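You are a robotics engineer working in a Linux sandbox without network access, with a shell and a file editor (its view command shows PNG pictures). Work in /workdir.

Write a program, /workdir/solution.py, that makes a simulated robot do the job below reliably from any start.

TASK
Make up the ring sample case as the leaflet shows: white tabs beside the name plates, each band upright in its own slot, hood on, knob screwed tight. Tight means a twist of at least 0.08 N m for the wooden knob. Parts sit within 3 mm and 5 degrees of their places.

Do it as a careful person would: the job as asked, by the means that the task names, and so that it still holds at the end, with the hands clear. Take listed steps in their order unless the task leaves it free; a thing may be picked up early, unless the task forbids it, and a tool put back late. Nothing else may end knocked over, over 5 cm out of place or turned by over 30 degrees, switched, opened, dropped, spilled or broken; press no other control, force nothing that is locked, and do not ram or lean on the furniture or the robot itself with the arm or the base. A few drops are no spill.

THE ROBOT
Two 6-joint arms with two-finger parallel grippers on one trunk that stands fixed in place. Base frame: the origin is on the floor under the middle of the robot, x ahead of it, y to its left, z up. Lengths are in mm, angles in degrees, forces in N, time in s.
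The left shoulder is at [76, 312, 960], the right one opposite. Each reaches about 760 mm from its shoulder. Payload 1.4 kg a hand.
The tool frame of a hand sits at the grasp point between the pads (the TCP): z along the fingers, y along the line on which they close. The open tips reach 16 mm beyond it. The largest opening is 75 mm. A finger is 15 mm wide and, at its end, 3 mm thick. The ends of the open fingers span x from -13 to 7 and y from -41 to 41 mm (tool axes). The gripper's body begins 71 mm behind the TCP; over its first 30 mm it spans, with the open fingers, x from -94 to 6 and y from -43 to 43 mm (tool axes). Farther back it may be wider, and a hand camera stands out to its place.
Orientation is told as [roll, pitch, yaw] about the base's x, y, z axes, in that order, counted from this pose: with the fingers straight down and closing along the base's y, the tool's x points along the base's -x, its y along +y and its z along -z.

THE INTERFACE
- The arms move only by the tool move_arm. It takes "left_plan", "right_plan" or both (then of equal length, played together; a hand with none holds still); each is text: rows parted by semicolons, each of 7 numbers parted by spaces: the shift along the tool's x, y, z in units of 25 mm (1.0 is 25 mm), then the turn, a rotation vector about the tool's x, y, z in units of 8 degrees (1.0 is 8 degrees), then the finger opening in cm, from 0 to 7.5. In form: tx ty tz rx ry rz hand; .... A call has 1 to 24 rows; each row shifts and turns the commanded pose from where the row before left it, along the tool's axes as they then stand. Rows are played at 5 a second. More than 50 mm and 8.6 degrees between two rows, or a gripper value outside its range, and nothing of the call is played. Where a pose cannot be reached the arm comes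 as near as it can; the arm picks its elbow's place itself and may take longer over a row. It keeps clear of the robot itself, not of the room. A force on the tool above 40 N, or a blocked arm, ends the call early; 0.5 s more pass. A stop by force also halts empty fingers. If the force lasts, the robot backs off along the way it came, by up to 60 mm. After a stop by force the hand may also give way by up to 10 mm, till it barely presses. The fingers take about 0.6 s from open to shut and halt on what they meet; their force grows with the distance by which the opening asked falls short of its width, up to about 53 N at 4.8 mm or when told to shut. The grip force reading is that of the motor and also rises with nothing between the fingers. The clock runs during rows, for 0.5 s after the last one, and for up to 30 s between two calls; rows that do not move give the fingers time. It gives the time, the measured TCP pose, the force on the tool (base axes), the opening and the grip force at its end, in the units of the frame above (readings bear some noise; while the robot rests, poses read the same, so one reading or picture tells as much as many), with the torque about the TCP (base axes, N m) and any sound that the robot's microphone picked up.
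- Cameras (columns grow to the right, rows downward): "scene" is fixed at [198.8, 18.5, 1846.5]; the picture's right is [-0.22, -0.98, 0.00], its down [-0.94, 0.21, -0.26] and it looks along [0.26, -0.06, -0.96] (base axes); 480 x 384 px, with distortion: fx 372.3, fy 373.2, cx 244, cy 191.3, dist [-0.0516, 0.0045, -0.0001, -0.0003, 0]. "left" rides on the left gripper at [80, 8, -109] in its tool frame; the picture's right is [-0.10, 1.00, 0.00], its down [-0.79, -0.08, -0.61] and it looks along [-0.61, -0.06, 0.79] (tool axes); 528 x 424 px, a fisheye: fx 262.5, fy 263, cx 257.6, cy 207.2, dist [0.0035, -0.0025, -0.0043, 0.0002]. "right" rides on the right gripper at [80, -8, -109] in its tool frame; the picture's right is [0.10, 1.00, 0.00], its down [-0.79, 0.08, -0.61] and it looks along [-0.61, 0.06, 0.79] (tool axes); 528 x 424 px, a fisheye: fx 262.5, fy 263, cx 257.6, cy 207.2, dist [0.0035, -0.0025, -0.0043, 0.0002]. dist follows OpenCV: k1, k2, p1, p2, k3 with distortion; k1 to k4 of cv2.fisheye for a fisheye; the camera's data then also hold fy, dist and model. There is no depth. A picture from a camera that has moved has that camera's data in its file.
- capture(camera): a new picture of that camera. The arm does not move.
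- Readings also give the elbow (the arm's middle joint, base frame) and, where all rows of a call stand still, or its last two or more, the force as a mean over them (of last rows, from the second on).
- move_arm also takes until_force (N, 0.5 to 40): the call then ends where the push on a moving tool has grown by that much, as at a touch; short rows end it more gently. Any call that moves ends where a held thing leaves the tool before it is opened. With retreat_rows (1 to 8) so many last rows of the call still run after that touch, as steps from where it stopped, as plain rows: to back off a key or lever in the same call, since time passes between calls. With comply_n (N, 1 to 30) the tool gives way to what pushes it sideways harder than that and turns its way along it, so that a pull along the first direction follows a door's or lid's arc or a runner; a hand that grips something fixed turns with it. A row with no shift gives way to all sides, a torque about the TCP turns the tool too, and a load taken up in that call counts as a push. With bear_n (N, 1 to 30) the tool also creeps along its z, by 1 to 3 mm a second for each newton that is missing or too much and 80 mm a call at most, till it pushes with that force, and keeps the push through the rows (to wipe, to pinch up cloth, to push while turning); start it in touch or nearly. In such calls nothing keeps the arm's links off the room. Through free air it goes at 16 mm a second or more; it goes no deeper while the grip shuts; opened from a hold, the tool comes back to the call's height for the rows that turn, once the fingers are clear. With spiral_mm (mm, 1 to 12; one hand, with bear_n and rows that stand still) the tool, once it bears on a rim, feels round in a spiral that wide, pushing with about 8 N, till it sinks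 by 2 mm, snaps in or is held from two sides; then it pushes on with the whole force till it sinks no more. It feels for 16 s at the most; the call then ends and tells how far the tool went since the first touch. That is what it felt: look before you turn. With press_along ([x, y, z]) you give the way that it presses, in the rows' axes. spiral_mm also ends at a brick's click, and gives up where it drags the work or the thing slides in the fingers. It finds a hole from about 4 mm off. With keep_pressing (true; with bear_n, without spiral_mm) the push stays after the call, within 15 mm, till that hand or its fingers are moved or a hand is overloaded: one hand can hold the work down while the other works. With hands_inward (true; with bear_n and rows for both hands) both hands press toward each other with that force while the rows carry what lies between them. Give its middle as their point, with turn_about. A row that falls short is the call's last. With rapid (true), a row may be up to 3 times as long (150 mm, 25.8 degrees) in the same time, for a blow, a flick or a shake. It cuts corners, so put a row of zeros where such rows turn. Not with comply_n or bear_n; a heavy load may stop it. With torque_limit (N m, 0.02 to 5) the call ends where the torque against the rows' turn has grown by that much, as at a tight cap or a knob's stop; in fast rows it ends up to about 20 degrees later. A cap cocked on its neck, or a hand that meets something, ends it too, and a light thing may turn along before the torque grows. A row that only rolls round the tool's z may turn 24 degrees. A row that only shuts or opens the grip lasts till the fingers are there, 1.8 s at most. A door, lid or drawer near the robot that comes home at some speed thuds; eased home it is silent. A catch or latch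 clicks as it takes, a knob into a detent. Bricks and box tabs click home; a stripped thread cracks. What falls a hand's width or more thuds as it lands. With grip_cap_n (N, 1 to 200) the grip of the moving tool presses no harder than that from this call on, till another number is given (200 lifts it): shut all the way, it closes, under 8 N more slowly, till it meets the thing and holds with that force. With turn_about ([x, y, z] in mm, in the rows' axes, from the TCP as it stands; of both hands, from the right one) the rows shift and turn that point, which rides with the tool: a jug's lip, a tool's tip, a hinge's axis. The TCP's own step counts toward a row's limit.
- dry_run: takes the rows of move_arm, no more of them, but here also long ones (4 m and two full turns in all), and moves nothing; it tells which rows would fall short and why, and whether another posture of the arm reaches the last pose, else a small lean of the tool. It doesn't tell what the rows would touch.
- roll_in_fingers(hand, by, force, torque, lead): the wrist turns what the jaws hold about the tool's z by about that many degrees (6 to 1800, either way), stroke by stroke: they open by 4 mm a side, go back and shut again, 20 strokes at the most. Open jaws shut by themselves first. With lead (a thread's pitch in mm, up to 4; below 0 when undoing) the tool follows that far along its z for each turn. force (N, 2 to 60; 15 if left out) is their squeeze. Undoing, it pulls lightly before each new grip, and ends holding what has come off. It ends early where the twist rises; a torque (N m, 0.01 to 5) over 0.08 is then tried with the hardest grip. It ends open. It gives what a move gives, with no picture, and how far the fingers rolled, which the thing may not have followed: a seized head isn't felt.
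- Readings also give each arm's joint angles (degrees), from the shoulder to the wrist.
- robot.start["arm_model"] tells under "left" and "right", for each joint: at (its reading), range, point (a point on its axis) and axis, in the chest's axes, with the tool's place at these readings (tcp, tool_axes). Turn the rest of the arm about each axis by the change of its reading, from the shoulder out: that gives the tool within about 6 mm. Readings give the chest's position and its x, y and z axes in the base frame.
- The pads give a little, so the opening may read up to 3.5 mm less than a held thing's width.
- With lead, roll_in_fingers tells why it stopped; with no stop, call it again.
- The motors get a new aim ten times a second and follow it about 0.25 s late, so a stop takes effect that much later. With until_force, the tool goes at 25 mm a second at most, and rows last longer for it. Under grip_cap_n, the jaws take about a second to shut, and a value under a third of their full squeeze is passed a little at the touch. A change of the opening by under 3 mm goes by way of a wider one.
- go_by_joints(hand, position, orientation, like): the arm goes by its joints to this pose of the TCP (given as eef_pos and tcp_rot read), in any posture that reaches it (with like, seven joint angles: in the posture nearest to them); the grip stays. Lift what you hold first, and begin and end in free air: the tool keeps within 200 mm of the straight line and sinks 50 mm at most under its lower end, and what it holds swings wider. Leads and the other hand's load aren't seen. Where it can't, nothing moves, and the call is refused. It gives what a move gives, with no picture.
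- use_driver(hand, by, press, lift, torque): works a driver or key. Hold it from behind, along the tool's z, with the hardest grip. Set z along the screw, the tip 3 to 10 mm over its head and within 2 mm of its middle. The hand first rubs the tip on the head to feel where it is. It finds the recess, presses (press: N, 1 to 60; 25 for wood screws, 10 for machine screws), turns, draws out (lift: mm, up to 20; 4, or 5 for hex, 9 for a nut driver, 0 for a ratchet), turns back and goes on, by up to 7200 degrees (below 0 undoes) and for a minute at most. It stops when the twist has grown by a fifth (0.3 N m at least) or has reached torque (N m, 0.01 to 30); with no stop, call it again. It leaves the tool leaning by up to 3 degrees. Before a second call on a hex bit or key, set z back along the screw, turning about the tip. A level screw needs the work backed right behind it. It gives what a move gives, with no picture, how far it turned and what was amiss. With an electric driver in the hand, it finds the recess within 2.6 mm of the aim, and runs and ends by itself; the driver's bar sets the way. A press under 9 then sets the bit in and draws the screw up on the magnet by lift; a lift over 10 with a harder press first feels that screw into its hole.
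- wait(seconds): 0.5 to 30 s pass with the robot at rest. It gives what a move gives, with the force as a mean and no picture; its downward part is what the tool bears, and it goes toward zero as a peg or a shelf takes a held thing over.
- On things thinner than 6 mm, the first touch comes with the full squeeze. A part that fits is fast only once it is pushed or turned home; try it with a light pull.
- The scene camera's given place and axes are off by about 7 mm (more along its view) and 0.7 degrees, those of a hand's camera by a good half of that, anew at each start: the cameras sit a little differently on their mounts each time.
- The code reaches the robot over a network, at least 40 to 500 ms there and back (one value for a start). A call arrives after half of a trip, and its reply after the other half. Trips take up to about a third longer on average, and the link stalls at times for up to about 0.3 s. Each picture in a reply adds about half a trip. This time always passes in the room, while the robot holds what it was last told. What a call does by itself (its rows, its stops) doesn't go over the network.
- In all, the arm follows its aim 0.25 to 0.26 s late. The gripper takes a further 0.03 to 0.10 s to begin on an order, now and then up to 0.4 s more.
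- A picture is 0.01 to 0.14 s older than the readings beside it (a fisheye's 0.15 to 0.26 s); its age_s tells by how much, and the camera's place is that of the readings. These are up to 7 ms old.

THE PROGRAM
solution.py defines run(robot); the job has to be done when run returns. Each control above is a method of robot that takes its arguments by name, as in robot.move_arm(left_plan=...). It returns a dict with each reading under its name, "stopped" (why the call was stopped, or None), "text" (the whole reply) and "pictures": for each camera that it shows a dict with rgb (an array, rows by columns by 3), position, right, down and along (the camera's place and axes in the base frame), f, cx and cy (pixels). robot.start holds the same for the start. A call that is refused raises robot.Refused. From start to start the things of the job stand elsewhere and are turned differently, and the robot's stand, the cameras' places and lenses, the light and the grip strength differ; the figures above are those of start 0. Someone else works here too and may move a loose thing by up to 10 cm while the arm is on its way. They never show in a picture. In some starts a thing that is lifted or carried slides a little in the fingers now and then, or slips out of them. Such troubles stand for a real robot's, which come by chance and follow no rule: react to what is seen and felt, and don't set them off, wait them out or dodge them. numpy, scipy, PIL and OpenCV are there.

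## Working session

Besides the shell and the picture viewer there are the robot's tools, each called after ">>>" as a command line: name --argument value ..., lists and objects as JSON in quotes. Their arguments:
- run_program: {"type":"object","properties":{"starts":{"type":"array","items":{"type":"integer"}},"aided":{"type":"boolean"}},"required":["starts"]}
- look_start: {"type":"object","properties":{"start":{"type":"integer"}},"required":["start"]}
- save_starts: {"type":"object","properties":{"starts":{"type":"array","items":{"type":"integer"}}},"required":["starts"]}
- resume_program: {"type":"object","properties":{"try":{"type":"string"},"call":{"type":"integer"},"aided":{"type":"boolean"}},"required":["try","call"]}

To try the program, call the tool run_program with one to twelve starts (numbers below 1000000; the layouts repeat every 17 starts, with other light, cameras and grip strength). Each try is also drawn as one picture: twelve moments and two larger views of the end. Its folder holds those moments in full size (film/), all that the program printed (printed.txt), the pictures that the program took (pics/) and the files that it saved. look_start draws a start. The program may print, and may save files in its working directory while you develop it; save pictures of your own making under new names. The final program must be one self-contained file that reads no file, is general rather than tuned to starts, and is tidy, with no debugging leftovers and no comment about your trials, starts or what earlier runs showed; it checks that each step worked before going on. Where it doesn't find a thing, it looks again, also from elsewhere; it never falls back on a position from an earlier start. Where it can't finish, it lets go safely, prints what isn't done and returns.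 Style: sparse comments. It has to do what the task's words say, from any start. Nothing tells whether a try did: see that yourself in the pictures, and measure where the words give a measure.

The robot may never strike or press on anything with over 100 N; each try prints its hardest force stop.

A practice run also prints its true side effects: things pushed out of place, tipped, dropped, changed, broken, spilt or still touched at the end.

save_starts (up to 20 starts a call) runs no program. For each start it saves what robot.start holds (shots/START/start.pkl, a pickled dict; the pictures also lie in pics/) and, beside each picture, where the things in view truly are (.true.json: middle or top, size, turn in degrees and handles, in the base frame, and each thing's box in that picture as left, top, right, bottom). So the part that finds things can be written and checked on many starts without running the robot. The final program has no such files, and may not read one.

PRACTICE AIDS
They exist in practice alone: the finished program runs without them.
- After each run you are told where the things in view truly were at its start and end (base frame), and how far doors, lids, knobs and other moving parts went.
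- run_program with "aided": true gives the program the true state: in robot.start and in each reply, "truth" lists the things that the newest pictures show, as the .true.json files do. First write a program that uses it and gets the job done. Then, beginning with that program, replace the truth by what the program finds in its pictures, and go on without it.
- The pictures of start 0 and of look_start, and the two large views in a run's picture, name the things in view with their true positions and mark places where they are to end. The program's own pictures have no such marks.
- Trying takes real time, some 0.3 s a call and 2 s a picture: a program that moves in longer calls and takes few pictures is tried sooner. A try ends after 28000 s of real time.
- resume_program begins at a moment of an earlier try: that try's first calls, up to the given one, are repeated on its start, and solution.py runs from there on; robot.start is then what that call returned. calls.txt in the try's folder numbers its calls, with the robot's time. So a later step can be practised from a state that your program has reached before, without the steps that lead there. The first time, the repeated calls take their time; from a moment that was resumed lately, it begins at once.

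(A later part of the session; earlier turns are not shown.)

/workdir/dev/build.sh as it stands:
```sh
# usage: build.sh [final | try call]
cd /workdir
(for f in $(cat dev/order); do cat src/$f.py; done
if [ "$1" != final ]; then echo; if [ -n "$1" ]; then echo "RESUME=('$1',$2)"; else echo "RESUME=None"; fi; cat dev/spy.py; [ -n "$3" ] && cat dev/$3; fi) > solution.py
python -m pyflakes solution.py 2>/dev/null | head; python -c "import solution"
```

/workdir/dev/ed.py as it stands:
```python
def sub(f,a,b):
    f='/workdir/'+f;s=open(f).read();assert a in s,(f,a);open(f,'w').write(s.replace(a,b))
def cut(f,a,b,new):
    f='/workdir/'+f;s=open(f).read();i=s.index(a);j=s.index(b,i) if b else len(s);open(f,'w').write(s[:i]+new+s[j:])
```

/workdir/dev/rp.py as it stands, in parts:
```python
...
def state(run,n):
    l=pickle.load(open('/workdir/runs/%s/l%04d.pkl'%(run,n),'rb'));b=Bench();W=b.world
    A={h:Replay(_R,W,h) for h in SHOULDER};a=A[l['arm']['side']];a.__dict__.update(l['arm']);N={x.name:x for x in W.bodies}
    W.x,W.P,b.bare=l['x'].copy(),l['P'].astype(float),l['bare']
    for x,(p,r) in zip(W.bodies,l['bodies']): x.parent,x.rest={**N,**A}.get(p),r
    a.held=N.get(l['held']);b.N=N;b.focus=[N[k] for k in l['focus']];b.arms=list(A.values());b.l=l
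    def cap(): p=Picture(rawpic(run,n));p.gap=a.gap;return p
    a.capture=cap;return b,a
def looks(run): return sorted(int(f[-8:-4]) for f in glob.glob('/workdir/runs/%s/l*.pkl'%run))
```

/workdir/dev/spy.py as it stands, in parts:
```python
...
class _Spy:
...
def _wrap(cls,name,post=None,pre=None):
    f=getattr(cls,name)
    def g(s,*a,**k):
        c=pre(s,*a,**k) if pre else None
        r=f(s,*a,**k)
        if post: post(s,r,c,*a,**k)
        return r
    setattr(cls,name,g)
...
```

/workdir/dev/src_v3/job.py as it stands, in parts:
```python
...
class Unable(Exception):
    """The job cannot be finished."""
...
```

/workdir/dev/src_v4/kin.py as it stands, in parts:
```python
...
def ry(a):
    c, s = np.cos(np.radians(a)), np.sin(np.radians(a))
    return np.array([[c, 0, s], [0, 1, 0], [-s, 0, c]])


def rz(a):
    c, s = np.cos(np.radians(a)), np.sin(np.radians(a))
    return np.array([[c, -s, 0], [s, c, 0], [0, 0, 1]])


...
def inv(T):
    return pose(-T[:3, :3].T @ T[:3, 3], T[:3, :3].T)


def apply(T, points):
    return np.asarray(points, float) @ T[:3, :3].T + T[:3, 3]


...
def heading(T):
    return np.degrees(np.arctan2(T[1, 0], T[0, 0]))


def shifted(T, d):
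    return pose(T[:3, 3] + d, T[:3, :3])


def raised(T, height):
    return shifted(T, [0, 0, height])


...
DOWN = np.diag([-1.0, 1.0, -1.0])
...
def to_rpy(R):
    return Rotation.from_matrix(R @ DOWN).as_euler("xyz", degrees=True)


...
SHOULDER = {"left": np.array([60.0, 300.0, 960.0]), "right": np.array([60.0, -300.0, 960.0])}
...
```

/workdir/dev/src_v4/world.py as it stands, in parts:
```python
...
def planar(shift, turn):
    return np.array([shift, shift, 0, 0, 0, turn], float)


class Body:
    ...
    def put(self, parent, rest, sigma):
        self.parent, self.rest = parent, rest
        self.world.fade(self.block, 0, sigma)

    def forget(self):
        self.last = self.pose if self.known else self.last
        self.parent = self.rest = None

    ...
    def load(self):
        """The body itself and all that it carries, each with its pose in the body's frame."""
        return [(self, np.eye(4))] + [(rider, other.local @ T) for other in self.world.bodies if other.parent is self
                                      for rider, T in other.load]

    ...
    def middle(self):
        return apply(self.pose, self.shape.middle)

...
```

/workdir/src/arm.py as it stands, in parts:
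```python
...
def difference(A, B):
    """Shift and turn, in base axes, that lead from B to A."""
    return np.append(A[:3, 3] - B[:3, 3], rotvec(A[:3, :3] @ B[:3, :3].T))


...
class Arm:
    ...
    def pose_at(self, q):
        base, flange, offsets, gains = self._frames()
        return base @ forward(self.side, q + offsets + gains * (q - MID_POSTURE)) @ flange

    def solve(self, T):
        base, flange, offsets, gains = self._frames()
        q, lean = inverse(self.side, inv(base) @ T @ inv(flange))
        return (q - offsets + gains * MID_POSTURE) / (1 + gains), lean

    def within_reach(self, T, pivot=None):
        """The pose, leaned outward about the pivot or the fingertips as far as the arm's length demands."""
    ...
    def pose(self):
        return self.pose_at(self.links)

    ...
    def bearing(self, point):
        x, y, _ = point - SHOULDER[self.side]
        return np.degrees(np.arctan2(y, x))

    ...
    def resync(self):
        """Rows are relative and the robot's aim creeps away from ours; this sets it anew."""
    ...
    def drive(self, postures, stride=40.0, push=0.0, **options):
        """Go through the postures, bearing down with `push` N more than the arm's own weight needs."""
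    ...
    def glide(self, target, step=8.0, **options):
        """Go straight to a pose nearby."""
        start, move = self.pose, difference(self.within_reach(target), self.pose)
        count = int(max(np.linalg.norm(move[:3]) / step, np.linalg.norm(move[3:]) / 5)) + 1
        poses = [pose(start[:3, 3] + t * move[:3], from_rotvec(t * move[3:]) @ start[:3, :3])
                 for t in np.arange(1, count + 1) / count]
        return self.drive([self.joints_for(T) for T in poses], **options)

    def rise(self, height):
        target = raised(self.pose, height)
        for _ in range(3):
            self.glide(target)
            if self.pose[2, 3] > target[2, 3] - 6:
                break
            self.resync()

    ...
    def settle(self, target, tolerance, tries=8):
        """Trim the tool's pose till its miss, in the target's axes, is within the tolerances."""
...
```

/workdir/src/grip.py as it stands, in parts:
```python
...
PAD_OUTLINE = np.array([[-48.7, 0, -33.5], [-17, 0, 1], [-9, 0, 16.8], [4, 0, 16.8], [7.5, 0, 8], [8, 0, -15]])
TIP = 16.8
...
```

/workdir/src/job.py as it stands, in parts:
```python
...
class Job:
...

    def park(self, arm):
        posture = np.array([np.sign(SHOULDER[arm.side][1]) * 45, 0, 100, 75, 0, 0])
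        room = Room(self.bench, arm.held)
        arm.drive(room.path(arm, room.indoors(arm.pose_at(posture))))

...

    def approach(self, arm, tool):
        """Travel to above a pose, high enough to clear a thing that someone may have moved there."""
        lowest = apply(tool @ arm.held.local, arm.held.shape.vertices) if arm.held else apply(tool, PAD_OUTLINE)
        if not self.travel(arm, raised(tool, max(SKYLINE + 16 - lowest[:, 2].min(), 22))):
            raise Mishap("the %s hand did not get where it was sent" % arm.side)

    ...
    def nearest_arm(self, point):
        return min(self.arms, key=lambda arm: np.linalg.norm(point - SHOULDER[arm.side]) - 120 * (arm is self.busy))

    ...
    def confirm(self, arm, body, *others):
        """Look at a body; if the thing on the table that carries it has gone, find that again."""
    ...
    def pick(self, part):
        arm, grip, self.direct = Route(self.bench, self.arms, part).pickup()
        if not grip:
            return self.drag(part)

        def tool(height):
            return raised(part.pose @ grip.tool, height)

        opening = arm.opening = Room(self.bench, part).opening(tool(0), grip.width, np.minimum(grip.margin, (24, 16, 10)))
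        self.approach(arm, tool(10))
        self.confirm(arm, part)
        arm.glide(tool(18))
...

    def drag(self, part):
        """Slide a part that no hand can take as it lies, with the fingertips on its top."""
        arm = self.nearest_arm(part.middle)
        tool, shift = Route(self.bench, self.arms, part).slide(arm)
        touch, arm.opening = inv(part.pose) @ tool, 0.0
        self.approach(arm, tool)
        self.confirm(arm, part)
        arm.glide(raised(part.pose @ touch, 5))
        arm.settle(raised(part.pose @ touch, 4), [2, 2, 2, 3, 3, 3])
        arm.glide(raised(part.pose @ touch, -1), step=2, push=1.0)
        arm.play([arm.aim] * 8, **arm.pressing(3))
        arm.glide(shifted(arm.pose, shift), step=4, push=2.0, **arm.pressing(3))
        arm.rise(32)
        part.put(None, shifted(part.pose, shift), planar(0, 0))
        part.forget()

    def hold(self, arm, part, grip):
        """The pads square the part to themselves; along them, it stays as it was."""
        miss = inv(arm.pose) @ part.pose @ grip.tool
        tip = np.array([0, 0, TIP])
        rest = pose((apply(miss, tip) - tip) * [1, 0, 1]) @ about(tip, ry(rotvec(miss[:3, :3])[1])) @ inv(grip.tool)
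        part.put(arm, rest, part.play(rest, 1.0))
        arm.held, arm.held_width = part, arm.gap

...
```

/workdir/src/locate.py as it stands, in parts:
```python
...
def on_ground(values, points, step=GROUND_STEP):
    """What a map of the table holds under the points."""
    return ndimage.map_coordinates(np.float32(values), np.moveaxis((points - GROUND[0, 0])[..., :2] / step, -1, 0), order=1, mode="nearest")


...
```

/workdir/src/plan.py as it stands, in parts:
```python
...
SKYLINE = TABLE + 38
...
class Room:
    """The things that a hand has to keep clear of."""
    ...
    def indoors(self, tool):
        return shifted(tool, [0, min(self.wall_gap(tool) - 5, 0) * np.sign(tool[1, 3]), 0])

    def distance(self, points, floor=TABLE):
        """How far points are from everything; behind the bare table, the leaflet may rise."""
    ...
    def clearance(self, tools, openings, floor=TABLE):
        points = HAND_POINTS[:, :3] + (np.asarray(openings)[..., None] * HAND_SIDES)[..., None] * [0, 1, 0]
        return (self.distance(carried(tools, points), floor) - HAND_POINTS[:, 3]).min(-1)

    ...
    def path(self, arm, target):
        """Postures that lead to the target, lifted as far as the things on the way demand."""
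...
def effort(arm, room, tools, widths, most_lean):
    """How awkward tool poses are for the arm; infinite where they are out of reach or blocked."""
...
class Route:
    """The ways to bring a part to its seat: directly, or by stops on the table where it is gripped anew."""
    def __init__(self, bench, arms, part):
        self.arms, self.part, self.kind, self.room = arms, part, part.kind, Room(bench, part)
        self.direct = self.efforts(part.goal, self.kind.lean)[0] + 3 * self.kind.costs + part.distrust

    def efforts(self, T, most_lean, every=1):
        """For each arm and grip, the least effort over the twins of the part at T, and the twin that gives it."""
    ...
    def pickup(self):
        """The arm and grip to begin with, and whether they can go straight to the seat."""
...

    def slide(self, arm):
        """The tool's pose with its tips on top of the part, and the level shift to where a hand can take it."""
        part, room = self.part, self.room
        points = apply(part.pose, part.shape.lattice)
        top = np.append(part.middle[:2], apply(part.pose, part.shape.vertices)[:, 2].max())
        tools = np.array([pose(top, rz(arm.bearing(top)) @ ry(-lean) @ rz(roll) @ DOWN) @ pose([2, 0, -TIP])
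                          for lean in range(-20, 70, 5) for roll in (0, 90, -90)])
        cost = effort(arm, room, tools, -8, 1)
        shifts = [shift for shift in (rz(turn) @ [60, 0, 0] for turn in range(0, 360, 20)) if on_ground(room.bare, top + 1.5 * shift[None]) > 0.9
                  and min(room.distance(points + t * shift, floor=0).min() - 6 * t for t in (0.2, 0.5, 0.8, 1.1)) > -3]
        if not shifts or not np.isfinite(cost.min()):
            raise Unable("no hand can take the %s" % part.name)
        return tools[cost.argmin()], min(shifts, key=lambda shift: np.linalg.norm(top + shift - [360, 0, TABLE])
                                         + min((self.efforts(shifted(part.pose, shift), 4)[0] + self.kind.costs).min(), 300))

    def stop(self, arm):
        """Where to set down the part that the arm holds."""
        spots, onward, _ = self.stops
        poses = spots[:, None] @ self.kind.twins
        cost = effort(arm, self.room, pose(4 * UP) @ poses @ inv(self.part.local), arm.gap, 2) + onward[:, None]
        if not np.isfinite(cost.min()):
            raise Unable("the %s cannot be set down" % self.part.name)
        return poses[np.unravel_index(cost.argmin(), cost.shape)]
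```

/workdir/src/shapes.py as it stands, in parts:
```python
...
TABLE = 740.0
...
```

```bash
cd /workdir; cat dev/spy.py; cat dev/x_d1.py; cat dev/w3.py; cat dev/rp.py; cat dev/lg.sh; cat dev/sum.sh; cat dev/ed.py
```

```text
# ---- dev instrumentation
import pickle, contextlib, time, sys, types, traceback
np.set_printoptions(precision=1, suppress=True, linewidth=200)
def _overlay(W,a,p,bodies,sc=2):
    im=np.clip(cv2.resize(p.rgb,None,fx=sc,fy=sc,interpolation=cv2.INTER_CUBIC),0,255);cam=a.camera;S=W.scene(cam)
    for b in bodies:
        if not b.known: continue
        for so in b.shape.solids:
            T=inv(cam)@b.pose;m=Matches(p,so,T,S,3);r,w,P,J=m.residuals(T,1.2)
            for x,ww in zip(p.project(P),w/m.trust): cv2.circle(im,(int((x[0]+.5)*sc),int((x[1]+.5)*sc)),1,(0,255,255) if ww>.3 else (255,0,0),-1)
    return im
class _Spy:
    def __init__(s,r): s.r=r;s.start=r.start;s.n=RESUME[1] if RESUME else 0;s.Refused=r.Refused
    def __getattr__(s,k):
        def f(**kw):
            try: o=getattr(s.r,k)(**kw);s.n+=1
            except s.Refused as e: print('   # REFUSED',s.n,k,str(e)[:150]);raise
            ex=[l[:150] for l in o['text'].split('\n') if not l.startswith(('left_','right_','chest','time','head pan','left joints','right joints'))]
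            if k!='capture' and ex: print('   #',s.n,k,ex)
            return o
        return f
_S={}
def _short(b): return ''.join(w[0] for w in b.name.split()[:-1] if w!='gold')+b.name.split()[-1]
def _wrap(cls,name,post=None,pre=None):
    f=getattr(cls,name)
    def g(s,*a,**k):
        c=pre(s,*a,**k) if pre else None
        r=f(s,*a,**k)
        if post: post(s,r,c,*a,**k)
        return r
    setattr(cls,name,g)
def _fit(s,r,c,*a): _S['v']=r
def _rel(b,tag):
    if hasattr(b,'seat') and b.known and b.holder.known:
        m=min((np.append(D[:3,3],rotvec(D[:3,:3])) for D in inv(b.holder.pose@b.seat)@b.pose@b.kind.twins),key=np.linalg.norm)
        if np.linalg.norm(m[:3])<30: print('     '+tag,m)
def _prelook(s,arm,*focus):
    _S.pop('v',0);W=s.world
    A={k:v for k,v in arm.__dict__.items() if k in ('side','mount','gain','q','lag','gap','aim','opening')}
    pickle.dump(dict(arm=A,x=W.x,P=W.P.astype(np.float32),bare=s.bare,bodies=[(getattr(b.parent,'name',getattr(b.parent,'side',None)),b.rest) for b in W.bodies],held=arm.held and arm.held.name,focus=[b.name for b in focus]),open('l%04d.pkl'%(_S['r'].n+1),'wb'))
    return arm.pose
def _look(s,r,c,arm,*focus):
    v=_S.get('v',{});n=_S['r'].n
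    print(' look',n,arm.side[0],'corr',difference(arm.pose,c)[:3],' '.join('%s:%.2f'%(_short(b),x) for b,x in v.items()),*(['held',s.world.x[arm.held.block],'gap',arm.gap] if arm.held else []))
    if focus: _rel(focus[-1],'rel')
    cv2.imwrite('o%04d.jpg'%n,_overlay(s.world,arm,r[0],set(v)|set(focus))[:,:,::-1].astype(np.uint8),[1,80])
def _ck(job,part,tag="====="):
    for o in [job]+job.arms: o.robot=None
    pickle.dump(job,open('ck%d.pkl'%_S['r'].n,'wb'))
    for o in [job]+job.arms: o.robot=_S['r']
    print(tag,part.name,'call',_S['r'].n,'t %.0f'%max(a.reply['time'] for a in job.arms),'cpu %.0f'%time.process_time())
_wrap(Bench,'fit',_fit)
_wrap(Bench,'look',_look,_prelook)
_wrap(Arm,'glide',lambda s,r,c,*a,**k:s.held and 'push' in k and _rel(s.held,'enc1'),lambda s,*a,**k:s.held and k.get('push')==1.5 and _rel(s.held,'enc0'))
_wrap(Job,'tighten',None,lambda s:_ck(s,s.bench.case))
_wrap(Bench,'seek',lambda s,r,c,arm,p,b,*a,**k:s.last and print('   seek',b.name,r,'%.2f'%s.last[0],*s.last[1:]),lambda s,*a,**k:setattr(s,'last',None))
_wrap(Arm,'settle',lambda s,r,c,T,*a,**k:(_S['r'].n-c[0]>3 or not r) and print('   settle',r,_S['r'].n-c[0],c[1],'->',difference(s.within_reach(T),s.pose)),lambda s,T,*a,**k:(_S['r'].n,difference(s.within_reach(T),s.pose)))
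_wrap(Arm,'fingers',lambda s,r,c,o,**k:o==0 and print('   grip',s.gap,s.reply[s.side+'_finger_force'],'q',s.q))
_wrap(Job,'install',None,_ck)
_wrap(Job,'stroke',lambda s,r,c,arm,*a:print('   stroke %.0f'%r,arm.reply[arm.side+'_moment']))
_wrap(Job,'twist_felt',lambda s,r,c,arm:print('   felt %.3f'%r))
_wrap(Store,'assign',lambda s,r,c:s.looks.any() and print('   assign',[(_short(p),*map(int,p.rest[:2,3])) for p in s.parts if p.parent is s.body]))
def _pickup(s,r,c):
    if not r[1]: return
    arm,g,direct=r;T=s.part.pose@g.tool
    print('  plan',arm.side,'w',g.width,'direct' if direct else 'DETOUR','at',s.part.middle,'rpy',to_rpy(T[:3,:3]),'lean %.1f'%arm.solve(T)[1],'room %.1f'%s.room.clearance(T,g.width+8),'cpu %.0f'%(time.process_time()-c))
_wrap(Route,'pickup',_pickup,lambda s:time.process_time())
_wrap(Route,'stop',lambda s,r,c,arm:print('  stop',r[:3,3],'up',r[2,:3],'rpy',to_rpy((r@inv(s.part.local))[:3,:3])))
_bp=best_pose
def best_pose(clues,*a):
    r=_bp(clues,*a);print('   pose',len(clues),apply(r[0],clues[0].shape.middle),'up',r[0][2,:3],'clarity %.2f'%r[1],'SEAT'*int(r[2]));return r
_wrap(Job,'recover',None,lambda s,p:_ck(s,p,'  -- recover'))
_wrap(Job,'inspect',None,lambda s:print('===== inspect'))
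_M=[]
def _mv(kind): return lambda s,r,c,x,*a,**k:_M.append(dict(kind=kind,n=_S['r'].n,side=s.side,q0=c[0],l0=c[1],a0=c[2],st=c[3],x=np.array(x),q=s.q,l=s.links,a=s.aim,held=s.held and s.held.name,k=k,raw=[s.reply[s.side+x] for x in ('_joint angles','_eef_pos','_tcp_rot')],F=s.reply[s.side+'_contact_force'],M=s.reply[s.side+'_moment']))
for _k in ('nudge','drive'): _wrap(Arm,_k,_mv(_k),lambda s,*a,**k:(s.q,s.links,s.aim,s.stiction.copy()))
_wrap(Arm,'resync',lambda s,r,c:np.abs(s.q-c).max()>1 and print('   resync moved',s.q-c),lambda s:s.q)
_wrap(Route,'slide',lambda s,r,c,arm:print('  slide',to_rpy(r[0][:3,:3]),r[1]))
_run=run
def run(robot):
    m=sys.modules[World.__module__]=types.ModuleType('m');m.__dict__.update(globals())
    _S['r']=r=_Spy(robot)
    with contextlib.redirect_stdout(open('out.txt','w',buffering=1)):
        try:
            if RESUME:
                job=pickle.load(open('/workdir/runs/%s/ck%d.pkl'%RESUME,'rb'))
                for o in [job]+job.arms: o.robot=r
                job.work();job.withdraw()
            else: _run(r)
        except Exception: print(traceback.format_exc())
        pickle.dump(_M,open('moves.pkl','wb'))
        print('END',r.n,'cpu %.0f'%time.process_time())
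DROP=dict(band=.25,plate=.4,hood=.35,knob=.9,bar=.2)

# ---- practice harness: opens the fingers mid-carry
_D={'due':None,'rng':None,'count':{}}
def _chance(part):
    return DROP.get(part.name.split()[-1],0)*(_D['count'].get(part.name,0)<1+(part.name=="knob"))
def _hold(s,r,c,arm,part,*a):
    if _D['rng'] is None: _D['rng']=np.random.default_rng(int(abs(sum(s.robot.start['left_eef_pos']))*1000)+_S['r'].n)
    _D['due']=int(_D['rng'].integers(7,24 if part.name=="knob" else 42)) if _D['rng'].random()<_chance(part) else None;_D['arm']=arm
_wrap(Job,'hold',_hold)
def _move_arm(s,**kw):
    f=_Spy.__getattr__(s,'move_arm');arm=_D.get('arm');key=arm and arm.side+'_plan'
    if _D['due'] is None or key not in kw or not arm.held: return f(**kw)
    rows=[r.split() for r in kw[key].split(';')];k=_D['due']
    if k>=len(rows): _D['due']-=len(rows);return f(**kw)
    _D['due']=None;_D["count"][arm.held.name]=1+_D["count"].get(arm.held.name,0)
    k=min(k,21);rows=(rows+[['0']*7]*3)[:k+3]
    for r in rows[k:]: r[6]='%.2f'%((arm.gap+9)/10)
    f(**{key:';'.join(' '.join(r) for r in rows)})
    print('  INJECTED DROP of',arm.held.name)
    o=f(**{key:'0 0 0 0 0 0 0;0 0 0 0 0 0 0'});o['stopped']='the held thing left the tool';return o
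_Spy.move_arm=_move_arm
from rp import *
for run in ('030_start102','022_start85','021_start68','030_start103'):
    b,a=state(run,looks(run)[8]);p=b.bars['white'];room=Room(b,p);a=b.arms[0];K=p.kind
    print(run,p.middle)
    T=p.pose@K.tools;q,lean=a.solve(T)
    for k in np.argsort(lean)[:5]:
        W=a.within_reach(T[k])
        print('  w',K.widths[k],to_rpy(T[k][:3,:3]),'lean %.1f'%lean[k],'room %.1f'%room.clearance(T[k],K.widths[k]+8),to_rpy(W[:3,:3]),'room %.1f'%room.clearance(W,K.widths[k]+8),a.solve(W)[0])
from lib import *
import glob,json,time,sys
np.set_printoptions(precision=1, suppress=True, linewidth=200)
def rawpic(run,n):
    d='/workdir/runs/'+run
    caps=[int(l.split()[0]) for l in open(d+'/calls.txt') if l.split()[-1]=='capture']
    fs=sorted([f for f in glob.glob(d+'/pics/*.png')],key=lambda f:int(os.path.basename(f).split('_')[0]))
    f=fs[len(fs)-len(caps)+caps.index(n)] if len(fs)>=len(caps)-caps.index(n) else None
    j=json.load(open(f[:-4]+'.json'));j['rgb']=cv2.imread(f)[:,:,::-1].copy();return j
def old(run,n):
    l=pickle.load(open('/workdir/runs/%s/l%04d.pkl'%(run,n),'rb'))
    p=Picture(rawpic(run,n));p.gap=l['gap'];mask_gripper(p,l['mount']);p.rgb=p.rgb*l['gain'].astype(np.float32)
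    return l,p
class Stub:
    known=True;held=None
    def __init__(s,W,l,p):
        s.world=W;s.mount=l['mount'];s.T=l['camera']@inv(s.mount);s.b=W.add([2,2,2,.6,.6,.6]);s.p=p;s.gap=l['gap']
    pose=property(lambda s:s.T@twist(s.world.x[s.b]))
    camera=property(lambda s:s.pose@s.mount)
    def sensitivity(s):
        S=np.zeros((6,len(s.world.x)));S[:,s.b]=adjoint(s.pose);return S
    def capture(s): return s.p
    def prepare(s,p): return p
def oldstate(run,n):
    l,p=old(run,n);b=Bench();a=Stub(b.world,l,p)
    for x in b.world.bodies:
        if x.name not in l['poses']: continue
        T=l['poses'][x.name]
        if x.name==l['held']: x.put(a,inv(a.pose)@T,[1,.3,1,1,1,1]);a.held=x
        elif isinstance(x,Part) and x.holder.known and np.linalg.norm((x.holder.pose@x.seat-T)[:3,3])<8: x.put(x.holder,inv(x.holder.pose)@T,[.2]*6)
        else: x.put(None,T,planar(1,.5))
    return b,a,p
def overlay(W,a,p,bodies,sc=2):
    im=np.clip(cv2.resize(p.rgb,None,fx=sc,fy=sc,interpolation=cv2.INTER_CUBIC),0,255);cam=a.camera;S=W.scene(cam)
    for b in bodies:
        for so in b.shape.solids:
            T=inv(cam)@b.pose;m=Matches(p,so,T,S,3);r,w,P,J=m.residuals(T,1.2)
            for x,ww in zip(p.project(P),w/m.trust): cv2.circle(im,(int((x[0]+.5)*sc),int((x[1]+.5)*sc)),1,(0,255,255) if ww>.3 else (255,0,0),-1)
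    return im
class Replay(Arm):
    def read(s,r): s.q=np.zeros(6)
class _R: start=None
def state(run,n):
    l=pickle.load(open('/workdir/runs/%s/l%04d.pkl'%(run,n),'rb'));b=Bench();W=b.world
    A={h:Replay(_R,W,h) for h in SHOULDER};a=A[l['arm']['side']];a.__dict__.update(l['arm']);N={x.name:x for x in W.bodies}
    W.x,W.P,b.bare=l['x'].copy(),l['P'].astype(float),l['bare']
    for x,(p,r) in zip(W.bodies,l['bodies']): x.parent,x.rest={**N,**A}.get(p),r
    a.held=N.get(l['held']);b.N=N;b.focus=[N[k] for k in l['focus']];b.arms=list(A.values());b.l=l
    def cap(): p=Picture(rawpic(run,n));p.gap=a.gap;return p
    a.capture=cap;return b,a
def looks(run): return sorted(int(f[-8:-4]) for f in glob.glob('/workdir/runs/%s/l*.pkl'%run))
# usage: lg.sh run from-regex count [width]
awk "/$2/{f=1} f" /workdir/runs/$1/out.txt | grep -v "seek\|resync\|stops so far: [0-9], the hardest at [0-9]* N'\]$" | sed 's/corr \[[^]]*\] //; s/ gold//; s/held \[[^]]*\]//; s/  */ /g; s/\[ /[/g' | awk '/^ look/{s=" L"$2$3; for(i=4;i<=NF;i++) if($i!~/^(rack|strip|[rgb]bar|hood|base):/ || ENVIRON["K"]!="" && $i~ENVIRON["K"]) s=s" "$i; printf "%s",s; next} {print}' | head -$3 | cut -c1-${4:-170}
for d in /workdir/runs/$1_*; do echo "== $(basename $d)"; grep -E "Trying|Stopped|Traceback|Error|END|INJECT|REFUSED|felt 0" $d/out.txt | grep -v slipped | sed 's/ gold//g; s/Trying again: the/-/; s/ out of the fingers//; s/INJECTED DROP of/DROP/' | cut -c1-90 | uniq -c | sed 's/^ *1 //; s/^ *//' | tr '\n' ';' | cut -c1-${2:-900}; echo; done
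def sub(f,a,b):
    f='/workdir/'+f;s=open(f).read();assert a in s,(f,a);open(f,'w').write(s.replace(a,b))
def cut(f,a,b,new):
    f='/workdir/'+f;s=open(f).read();i=s.index(a);j=s.index(b,i) if b else len(s);open(f,'w').write(s[:i]+new+s[j:])
```

```bash
cd /workdir; cp -r src dev/src_v5; ls runs | tail -32 | tr '\n' ' '; echo; cd dev; sed -i "s/for run in (.*):/for run in ('031_start119','031_start136','030_start102','022_start85','021_start68'):/" w3.py; OMP_NUM_THREADS=1 python w3.py; python - <<E
import json
L=json.load(open('layouts.json'))
l=L['0'] if isinstance(L,dict) else L[0]
print(json.dumps(l)[:2500])
E
```

```text
027_start85 028_start88 028_start90 028_start91 028_start93 028_start94 028_start96 028_start97 028_start98 029_start98 030_start100 030_start101 030_start102 030_start103 030_start104 030_start105 030_start106 030_start107 030_start109 030_start111 030_start113 030_start99 031_start108 031_start110 031_start112 031_start114 031_start115 031_start116 031_start117 031_start119 031_start130 031_start136 
031_start119 [769.2 322.3 750. ]
  w 15.5 [   0.   40. -166.] lean -3.2 room -4.4 [   0.   40. -166.] room -4.4 [   5.1   77.5   47.1   18.6    8.2 -170.7]
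  w 15.5 [   0.   35. -166.] lean -0.4 room 4.8 [   0.   35. -166.] room 4.8 [   5.3   81.4   35.1   31.8    7.4 -170.3]
  w 15.5 [ -0. -50.  14.] lean 2.6 room -3.6 [ -0.8 -53.4  14.6] room -8.7 [ 5.6 82.4 32.5 15.4  9.1  7.8]
  w 15.5 [   0.   30. -166.] lean 2.9 room 11.0 [   0.6   33.8 -165.7] room 4.7 [   5.4   82.3   32.5   34.6    6.7 -170. ]
  w 15.5 [ -0. -45.  14.] lean 6.3 room 8.8 [ -1.8 -52.8  15.3] room -7.3 [ 5.7 82.3 32.5 16.1  8.5  8.2]
031_start136 [768.5 321.2 750. ]
  w 15.5 [  -0.    40.  -165.8] lean -3.4 room -4.4 [  -0.    40.  -165.8] room -4.4 [   5.    77.    47.8   18.     8.5 -170.5]
  w 15.5 [  -0.    35.  -165.8] lean -0.6 room 4.0 [  -0.    35.  -165.8] room 4.0 [   5.2   80.8   36.2   31.     7.7 -170. ]
  w 15.5 [  0.  -50.   14.2] lean 2.6 room -3.1 [ -0.8 -53.3  14.8] room -7.7 [ 5.5 82.1 32.6 15.4  9.3  7.9]
  w 15.5 [  -0.    30.  -165.8] lean 2.7 room 10.3 [   0.6   33.5 -165.5] room 4.3 [   5.3   82.    32.6   34.7    7.  -169.8]
  w 15.5 [  0.  -45.   14.2] lean 6.3 room 9.0 [ -1.8 -52.7  15.6] room -6.4 [ 5.7 82.  32.6 16.1  8.7  8.3]
030_start102 [772.2 319.1 750. ]
  w 15.5 [   0.    40.  -166.3] lean -2.6 room -4.4 [   0.    40.  -166.3] room -4.4 [   4.9   78.7   45.1   19.6    8.3 -170.3]
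  w 15.5 [   0.    35.  -166.3] lean 0.2 room 4.8 [   0.    35.2 -166.2] room 4.5 [   5.1   82.9   32.7   32.5    7.5 -169.9]
  w 15.5 [ -0.  -50.   13.7] lean 3.4 room -3.6 [ -1.1 -54.5  14.6] room -8.5 [ 5.4 82.8 32.7 14.2  9.1  8.1]
  w 15.5 [   0.    30.  -166.3] lean 3.5 room 11.0 [   0.8   34.6 -165.8] room 3.6 [   5.2   82.7   32.7   33.2    6.9 -169.6]
  w 15.5 [ -0.  -45.   13.7] lean 7.1 room 8.8 [ -2.1 -53.9  15.4] room -7.3 [ 5.6 82.6 32.7 14.9  8.5  8.5]
022_start85 [771.6 319.7 750. ]
  w 15.5 [   0.   40. -167.] lean -2.7 room -4.1 [   0.   40. -167.] room -4.1 [   5.3   78.4   45.2   19.1    7.5 -171.4]
  w 15.5 [   0.   35. -167.] lean 0.1 room 5.9 [   0.    35.2 -166.9] room 5.5 [   5.4   82.7   32.7   32.2    6.7 -171.1]
  w 15.5 [   0.   30. -167.] lean 3.5 room 12.4 [   0.7   34.6 -166.6] room 5.5 [   5.5   82.5   32.7   32.9    6.1 -170.8]
  w 15.5 [ -0. -50.  13.] lean 3.5 room -4.3 [ -1.  -54.6  13.8] room -10.3 [ 5.7 82.6 32.7 13.7  8.3  7.2]
  w 15.5 [ -0. -45.  13.] lean 7.3 room 8.5 [ -1.9 -54.   14.5] room -8.9 [ 5.8 82.4 32.7 14.4  7.8  7.6]
021_start68 [769.  322.7 750. ]
  w 15.5 [   0.    40.  -165.7] lean -3.3 room -4.4 [   0.    40.  -165.7] room -4.4 [   4.9   77.2   47.3   18.3    8.2 -170.4]
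  w 15.5 [   0.    35.  -165.7] lean -0.5 room 5.9 [   0.    35.  -165.7] room 5.9 [   5.1   81.1   35.4   31.4    7.4 -170. ]
  w 15.5 [ -0.  -50.   14.3] lean 2.6 room 7.8 [ -0.8 -53.4  14.9] room -1.4 [ 5.4 82.2 32.6 15.3  9.2  8. ]
  w 15.5 [   0.    30.  -165.7] lean 2.9 room 13.0 [   0.6   33.7 -165.4] room 7.7 [   5.2   82.1   32.6   34.5    6.7 -169.7]
  w 15.5 [ -0.  -45.   14.3] lean 6.3 room 13.0 [ -1.9 -52.8  15.7] room -0.0 [ 5.5 82.  32.5 16.1  8.6  8.4]
{"wooden case base": {"name": "wooden case base", "centre": [467.0, 6.0, 750.0], "size": [200.0, 172.0, 20.0], "yaw": -86.0, "tilt": 0, "foot_top_z": [740.0, 760.0]}, "blue velvet bar": {"name": "blue velvet bar", "centre": [401.0, 269.0, 750.0], "size": [120.0, 30.0, 20.0], "yaw": -102.0, "tilt": 0, "foot_top_z": [740.0, 760.0]}, "rose gold name plate": {"name": "rose gold name plate", "centre": [579.0, -316.0, 760.0], "size": [30.0, 4.0, 28.0], "yaw": -91.0, "tilt": 0, "foot_top_z": [746.0, 774.0]}, "medium rose gold band": {"name": "medium rose gold band", "centre": [601.0, 366.0, 756.0], "size": [21.0, 21.0, 6.0], "yaw": -100.0, "tilt": 90, "foot_top_z": [743.0, 769.0]}, "wide rose gold band": {"name": "wide rose gold band", "centre": [539.0, 259.0, 756.0], "size": [21.0, 21.0, 8.0], "yaw": -100.0, "tilt": 90, "foot_top_z": [743.0, 769.0]}, "red velvet bar": {"name": "red velvet bar", "centre": [342.0, 375.0, 750.0], "size": [120.0, 30.0, 20.0], "yaw": -89.0, "tilt": 0, "foot_top_z": [740.0, 760.0]}, "yellow gold name plate": {"name": "yellow gold name plate", "centre": [581.0, -220.0, 760.0], "size": [30.0, 4.0, 28.0], "yaw": -91.0, "tilt": 0, "foot_top_z": [746.0, 774.0]}, "medium yellow gold band": {"name": "medium yellow gold band", "centre": [550.0, 316.0, 756.0], "size": [21.0, 21.0, 6.0], "yaw":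 -100.0, "tilt": 90, "foot_top_z": [743.0, 769.0]}, "wide yellow gold band": {"name": "wide yellow gold band", "centre": [518.0, 380.0, 756.0], "size": [21.0, 21.0, 8.0], "yaw": -100.0, "tilt": 90, "foot_top_z": [743.0, 769.0]}, "green velvet bar": {"name": "green velvet bar", "centre": [750.0, 341.0, 750.0], "size": [120.0, 30.0, 20.0], "yaw": 106.0, "tilt": 0, "foot_top_z": [740.0, 760.0]}, "white gold name plate": {"name": "white gold name plate", "centre": [580.0, -268.0, 760.0], "size": [30.0, 4.0, 28.0], "yaw": -91.0, "tilt": 0, "foot_top_z": [746.0, 774.0]}, "medium white gold band": {"name": "medium white gold band", "centre": [498.0, 266.0, 756.0], "size": [21.0, 21.0, 6.0], "yaw": -100.0, "tilt": 90, "foot_top_z": [743.0, 769.0]}, "wide white gold band": {"name": "wide white gold band", "centre": [591.0, 309.0, 756.0], "size": [21.0, 21.0, 8.0], "yaw": -100.0, "tilt": 90, "foot_top_z": [743.0, 769.0]}, "clear hood": {"name": "clear hood", "centre": [430.0, -240.0, 768.0], "size": [186.0, 156.0, 57.0], "yaw": -104.0, "tilt": 0, "foot_top_z": [740.0, 797.0]}, "wooden knob": {"name": "wooden knob", "centre": [560.0, -156.0, 752.0], "size": [26.0, 2
```

View /workdir/start0/pics/000_scene.png

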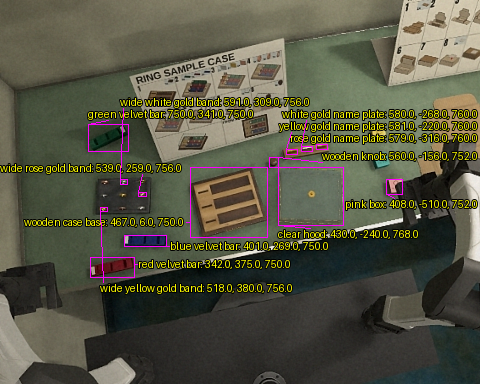

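```bash
cd /workdir/dev; python - <<'E'
from ed import *
cut('src/plan.py','    def slide(self, arm):','    def stop(self, arm):','''    def slide(self, arm):
        """The tool's pose with its shut tips behind the part, and the level shift to where a hand can take it."""
        part, room, options = self.part, self.room, [(np.inf, None, None)]
        points, heights = apply(part.pose, part.shape.lattice), apply(part.pose, part.shape.vertices)[:, 2]
        touch = np.append(part.middle[:2], max(heights.max() - 8, heights.min() + 1.5))
        tools = np.array([pose(touch, rz(arm.bearing(touch)) @ ry(-lean) @ rz(roll) @ DOWN) @ pose([2, 0, -TIP])
                          for lean in range(-20, 70, 4) for roll in (0, 90, -90)])
        for way in (rz(heading(part.pose) + turn)[:, 0] for turn in range(0, 360, 90 if part.shape.radius > 40 else 30)):
            if on_ground(room.bare, touch + 80 * way[None]) < 0.9 \\
                    or min(room.distance(points + length * way, floor=0).min() - length / 10 for length in (12, 30, 48, 66)) < -3:
                continue
            behind = np.arange(8, 90, 3)
            starts = np.array([pose(-length * way) @ tools for length in behind])
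            cost = effort(arm, Room(self.bench), starts, -8, 1) + effort(arm, room, pose(60 * way) @ starts, -8, 1)
            cost = cost[1:] + cost[:-1] + behind[1:, None]
            after = (self.efforts(shifted(part.pose, 50 * way), 4)[0] + self.kind.costs).min()
            options.append((0.1 * cost.min() + min(after, 300) + np.linalg.norm(touch + 50 * way - [360, 0, TABLE]),
                            starts[1:][np.unravel_index(cost.argmin(), cost.shape)], 65 * way))
        cost, tool, shift = min(options, key=first)
        if not np.isfinite(cost):
            raise Unable("no hand can take the %s" % part.name)
        return tool, shift

''')
sub('src/plan.py',"        self.arms, self.part, self.kind, self.room = arms, part, part.kind, Room(bench, part)","        self.bench, self.arms, self.part, self.kind, self.room = bench, arms, part, part.kind, Room(bench, part)")
cut('src/job.py','    def drag(self, part):','    def hold(self','''    def rake(self, part):
        """Slide a part that no hand can take as it lies, with the shut fingertips behind it."""
        arm = self.nearest_arm(part.middle)
        tool, shift = Route(self.bench, self.arms, part).slide(arm)
        touch, arm.opening = inv(part.pose) @ tool, 0.0
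        self.approach(arm, tool)
        self.confirm(arm, part)
        arm.glide(raised(part.pose @ touch, 14))
        arm.settle(raised(part.pose @ touch, 12), [2, 2, 2, 3, 3, 3])
        arm.glide(part.pose @ touch, step=2)
        arm.glide(shifted(part.pose @ touch, shift), step=4)
        arm.rise(32)
        part.put(None, shifted(part.pose, 0.8 * shift), planar(0, 0))
        part.forget()

''')
sub('src/job.py',"return self.drag(part)","return self.rake(part)")
cut('src/job.py','    def park(self, arm):','    def approach(','''    def cross(self, arm, target):
        depth = SKYLINE - apply(arm.pose, PAD_OUTLINE)[:, 2].min()
        if depth > 4:
            arm.rise(depth + 8)
        arm.drive(Room(self.bench, arm.held).path(arm, target))

    def park(self, arm):
        posture = np.array([np.sign(SHOULDER[arm.side][1]) * 45, 0, 100, 75, 0, 0])
        self.cross(arm, Room(self.bench).indoors(arm.pose_at(posture)))

    def travel(self, arm, target):
        """Go to a pose over whatever lies on the way; tells whether the hand got there."""
        if self.busy not in (None, arm):
            self.park(self.busy)
        self.busy = arm
        for _ in range(2):
            self.cross(arm, target)
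            arm.resync()
            if np.linalg.norm(difference(arm.within_reach(target), arm.pose)[:3]) < 17:
                return True
        return False

''')
E
cat lib.py; sh build.sh final; cat > w9.py <<'E'
from rp import *
for run in ('031_start119','031_start136','030_start102'):
    b,a=state(run,looks(run)[8]);p=b.bars['white'];a=b.arms[0]
    t=time.time();R=Route(b,b.arms,p);T,s=R.slide(a);print(run,time.time()-t)
    print(to_rpy(T[:3,:3]),apply(inv(p.pose)@T,[-2,0,TIP]),s,a.solve(T),Room(b).clearance(T,0),R.room.clearance(shifted(T,s),0))
    p.put(None,shifted(p.pose,.8*s),planar(0,0));arm,g,d=Route(b,b.arms,p).pickup();T=p.pose@g.tool;print('  then',g.width,to_rpy(T[:3,:3]),arm.solve(T)[1],Room(b,p).clearance(T,g.width+8))
E
OMP_NUM_THREADS=1 python w9.py
```

```text
import os
from data import *
for _f in open('/workdir/dev/order').read().split():
    _p=f'/workdir/src/{_f}.py'
    if os.path.exists(_p): exec(compile(open(_p).read(),_p,'exec'))
031_start119 0.9645631313323975
[-60.    0.   91.8] [  0. -35.  12.] [-63.1 -15.7   0. ] (array([ 7.7, 90. , 31.8,  1.2, -2.7, 89.2]), np.float64(0.1231977617121448)) -1.5641016151378153 3.8904391265290066
  then 15.5 [ -0. -40.  14.] -1.118009055316675 13.0
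031_start136 0.8705787658691406
[-60.   -0.   91.7] [ -0. -35.  12.] [-63.  -15.9   0. ] (array([ 7.8, 89.5, 32.3,  0.7, -2.8, 89.1]), np.float64(0.057807228957784666)) -1.5641016151378153 3.8111970377071493
  then 15.5 [  0.  -40.   14.2] -1.1205838533777392 12.999999999999545
030_start102 0.8841037750244141
[-60.    0.   91.5] [ -0. -35.  12.] [-63.1 -15.4   0. ] (array([ 7.6, 92.6, 26.6,  4. , -2.9, 89.5]), np.float64(0.8185251027238005)) -1.5641016151378153 4.0462124893764475
  then 15.5 [ -0.  -40.   13.7] -0.2904096903236822 13.0
```

```bash
cd /workdir/dev; python - <<'E'
from ed import *
sub('src/plan.py',"for roll in (0, 90, -90)])","for roll in (0, 60, -60, 105, -105)])")
sub('src/plan.py',"heights.max() - 8","heights.max() - 7")
E
OMP_NUM_THREADS=1 python w9.py; cat > x_bars.py <<'E'

_wrap(Job,'survey',lambda s,r,c:s.todo.__delitem__(slice(1,None)))
E
sh build.sh "" "" x_bars.py
```

```text
031_start119 1.463623285293579
[ 51.   11.8 -97.6] [-74.  -0.  13.] [-15.7  63.1   0. ] (array([ -8.3,  88.3,  30.1,  13.1,  10.8, -96.3]), np.float64(0.36578039793424594)) 1.6135502793147642 9.441086837300645
  then 15.5 [ -0. -50.  14.] 1.0438984508845743 5.925388221305212
031_start136 1.4387636184692383
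[ 51.   11.8 -97.7] [-74.   0.  13.] [-15.9  63.    0. ] (array([ -8.3,  88.4,  29.6,  13.2,  10.9, -96.4]), np.float64(0.4409609899961837)) 1.5642733699385931 9.44108683730019
  then 15.5 [  0.  -50.   14.2] 0.9408210519716094 6.130335189969681
030_start102 1.0026960372924805
[ 55.1  12.4 -97. ] [-80.   0.  13.] [-15.4  63.1   0. ] (array([ -9. ,  88.7,  33.2,   5.9,  12.1, -96.2]), np.float64(-0.06850125709377153)) 2.9227128408319913 2.9227128408319913
  then 15.5 [ -0.  -50.   13.7] 1.8453990888149137 5.879267018549616
```

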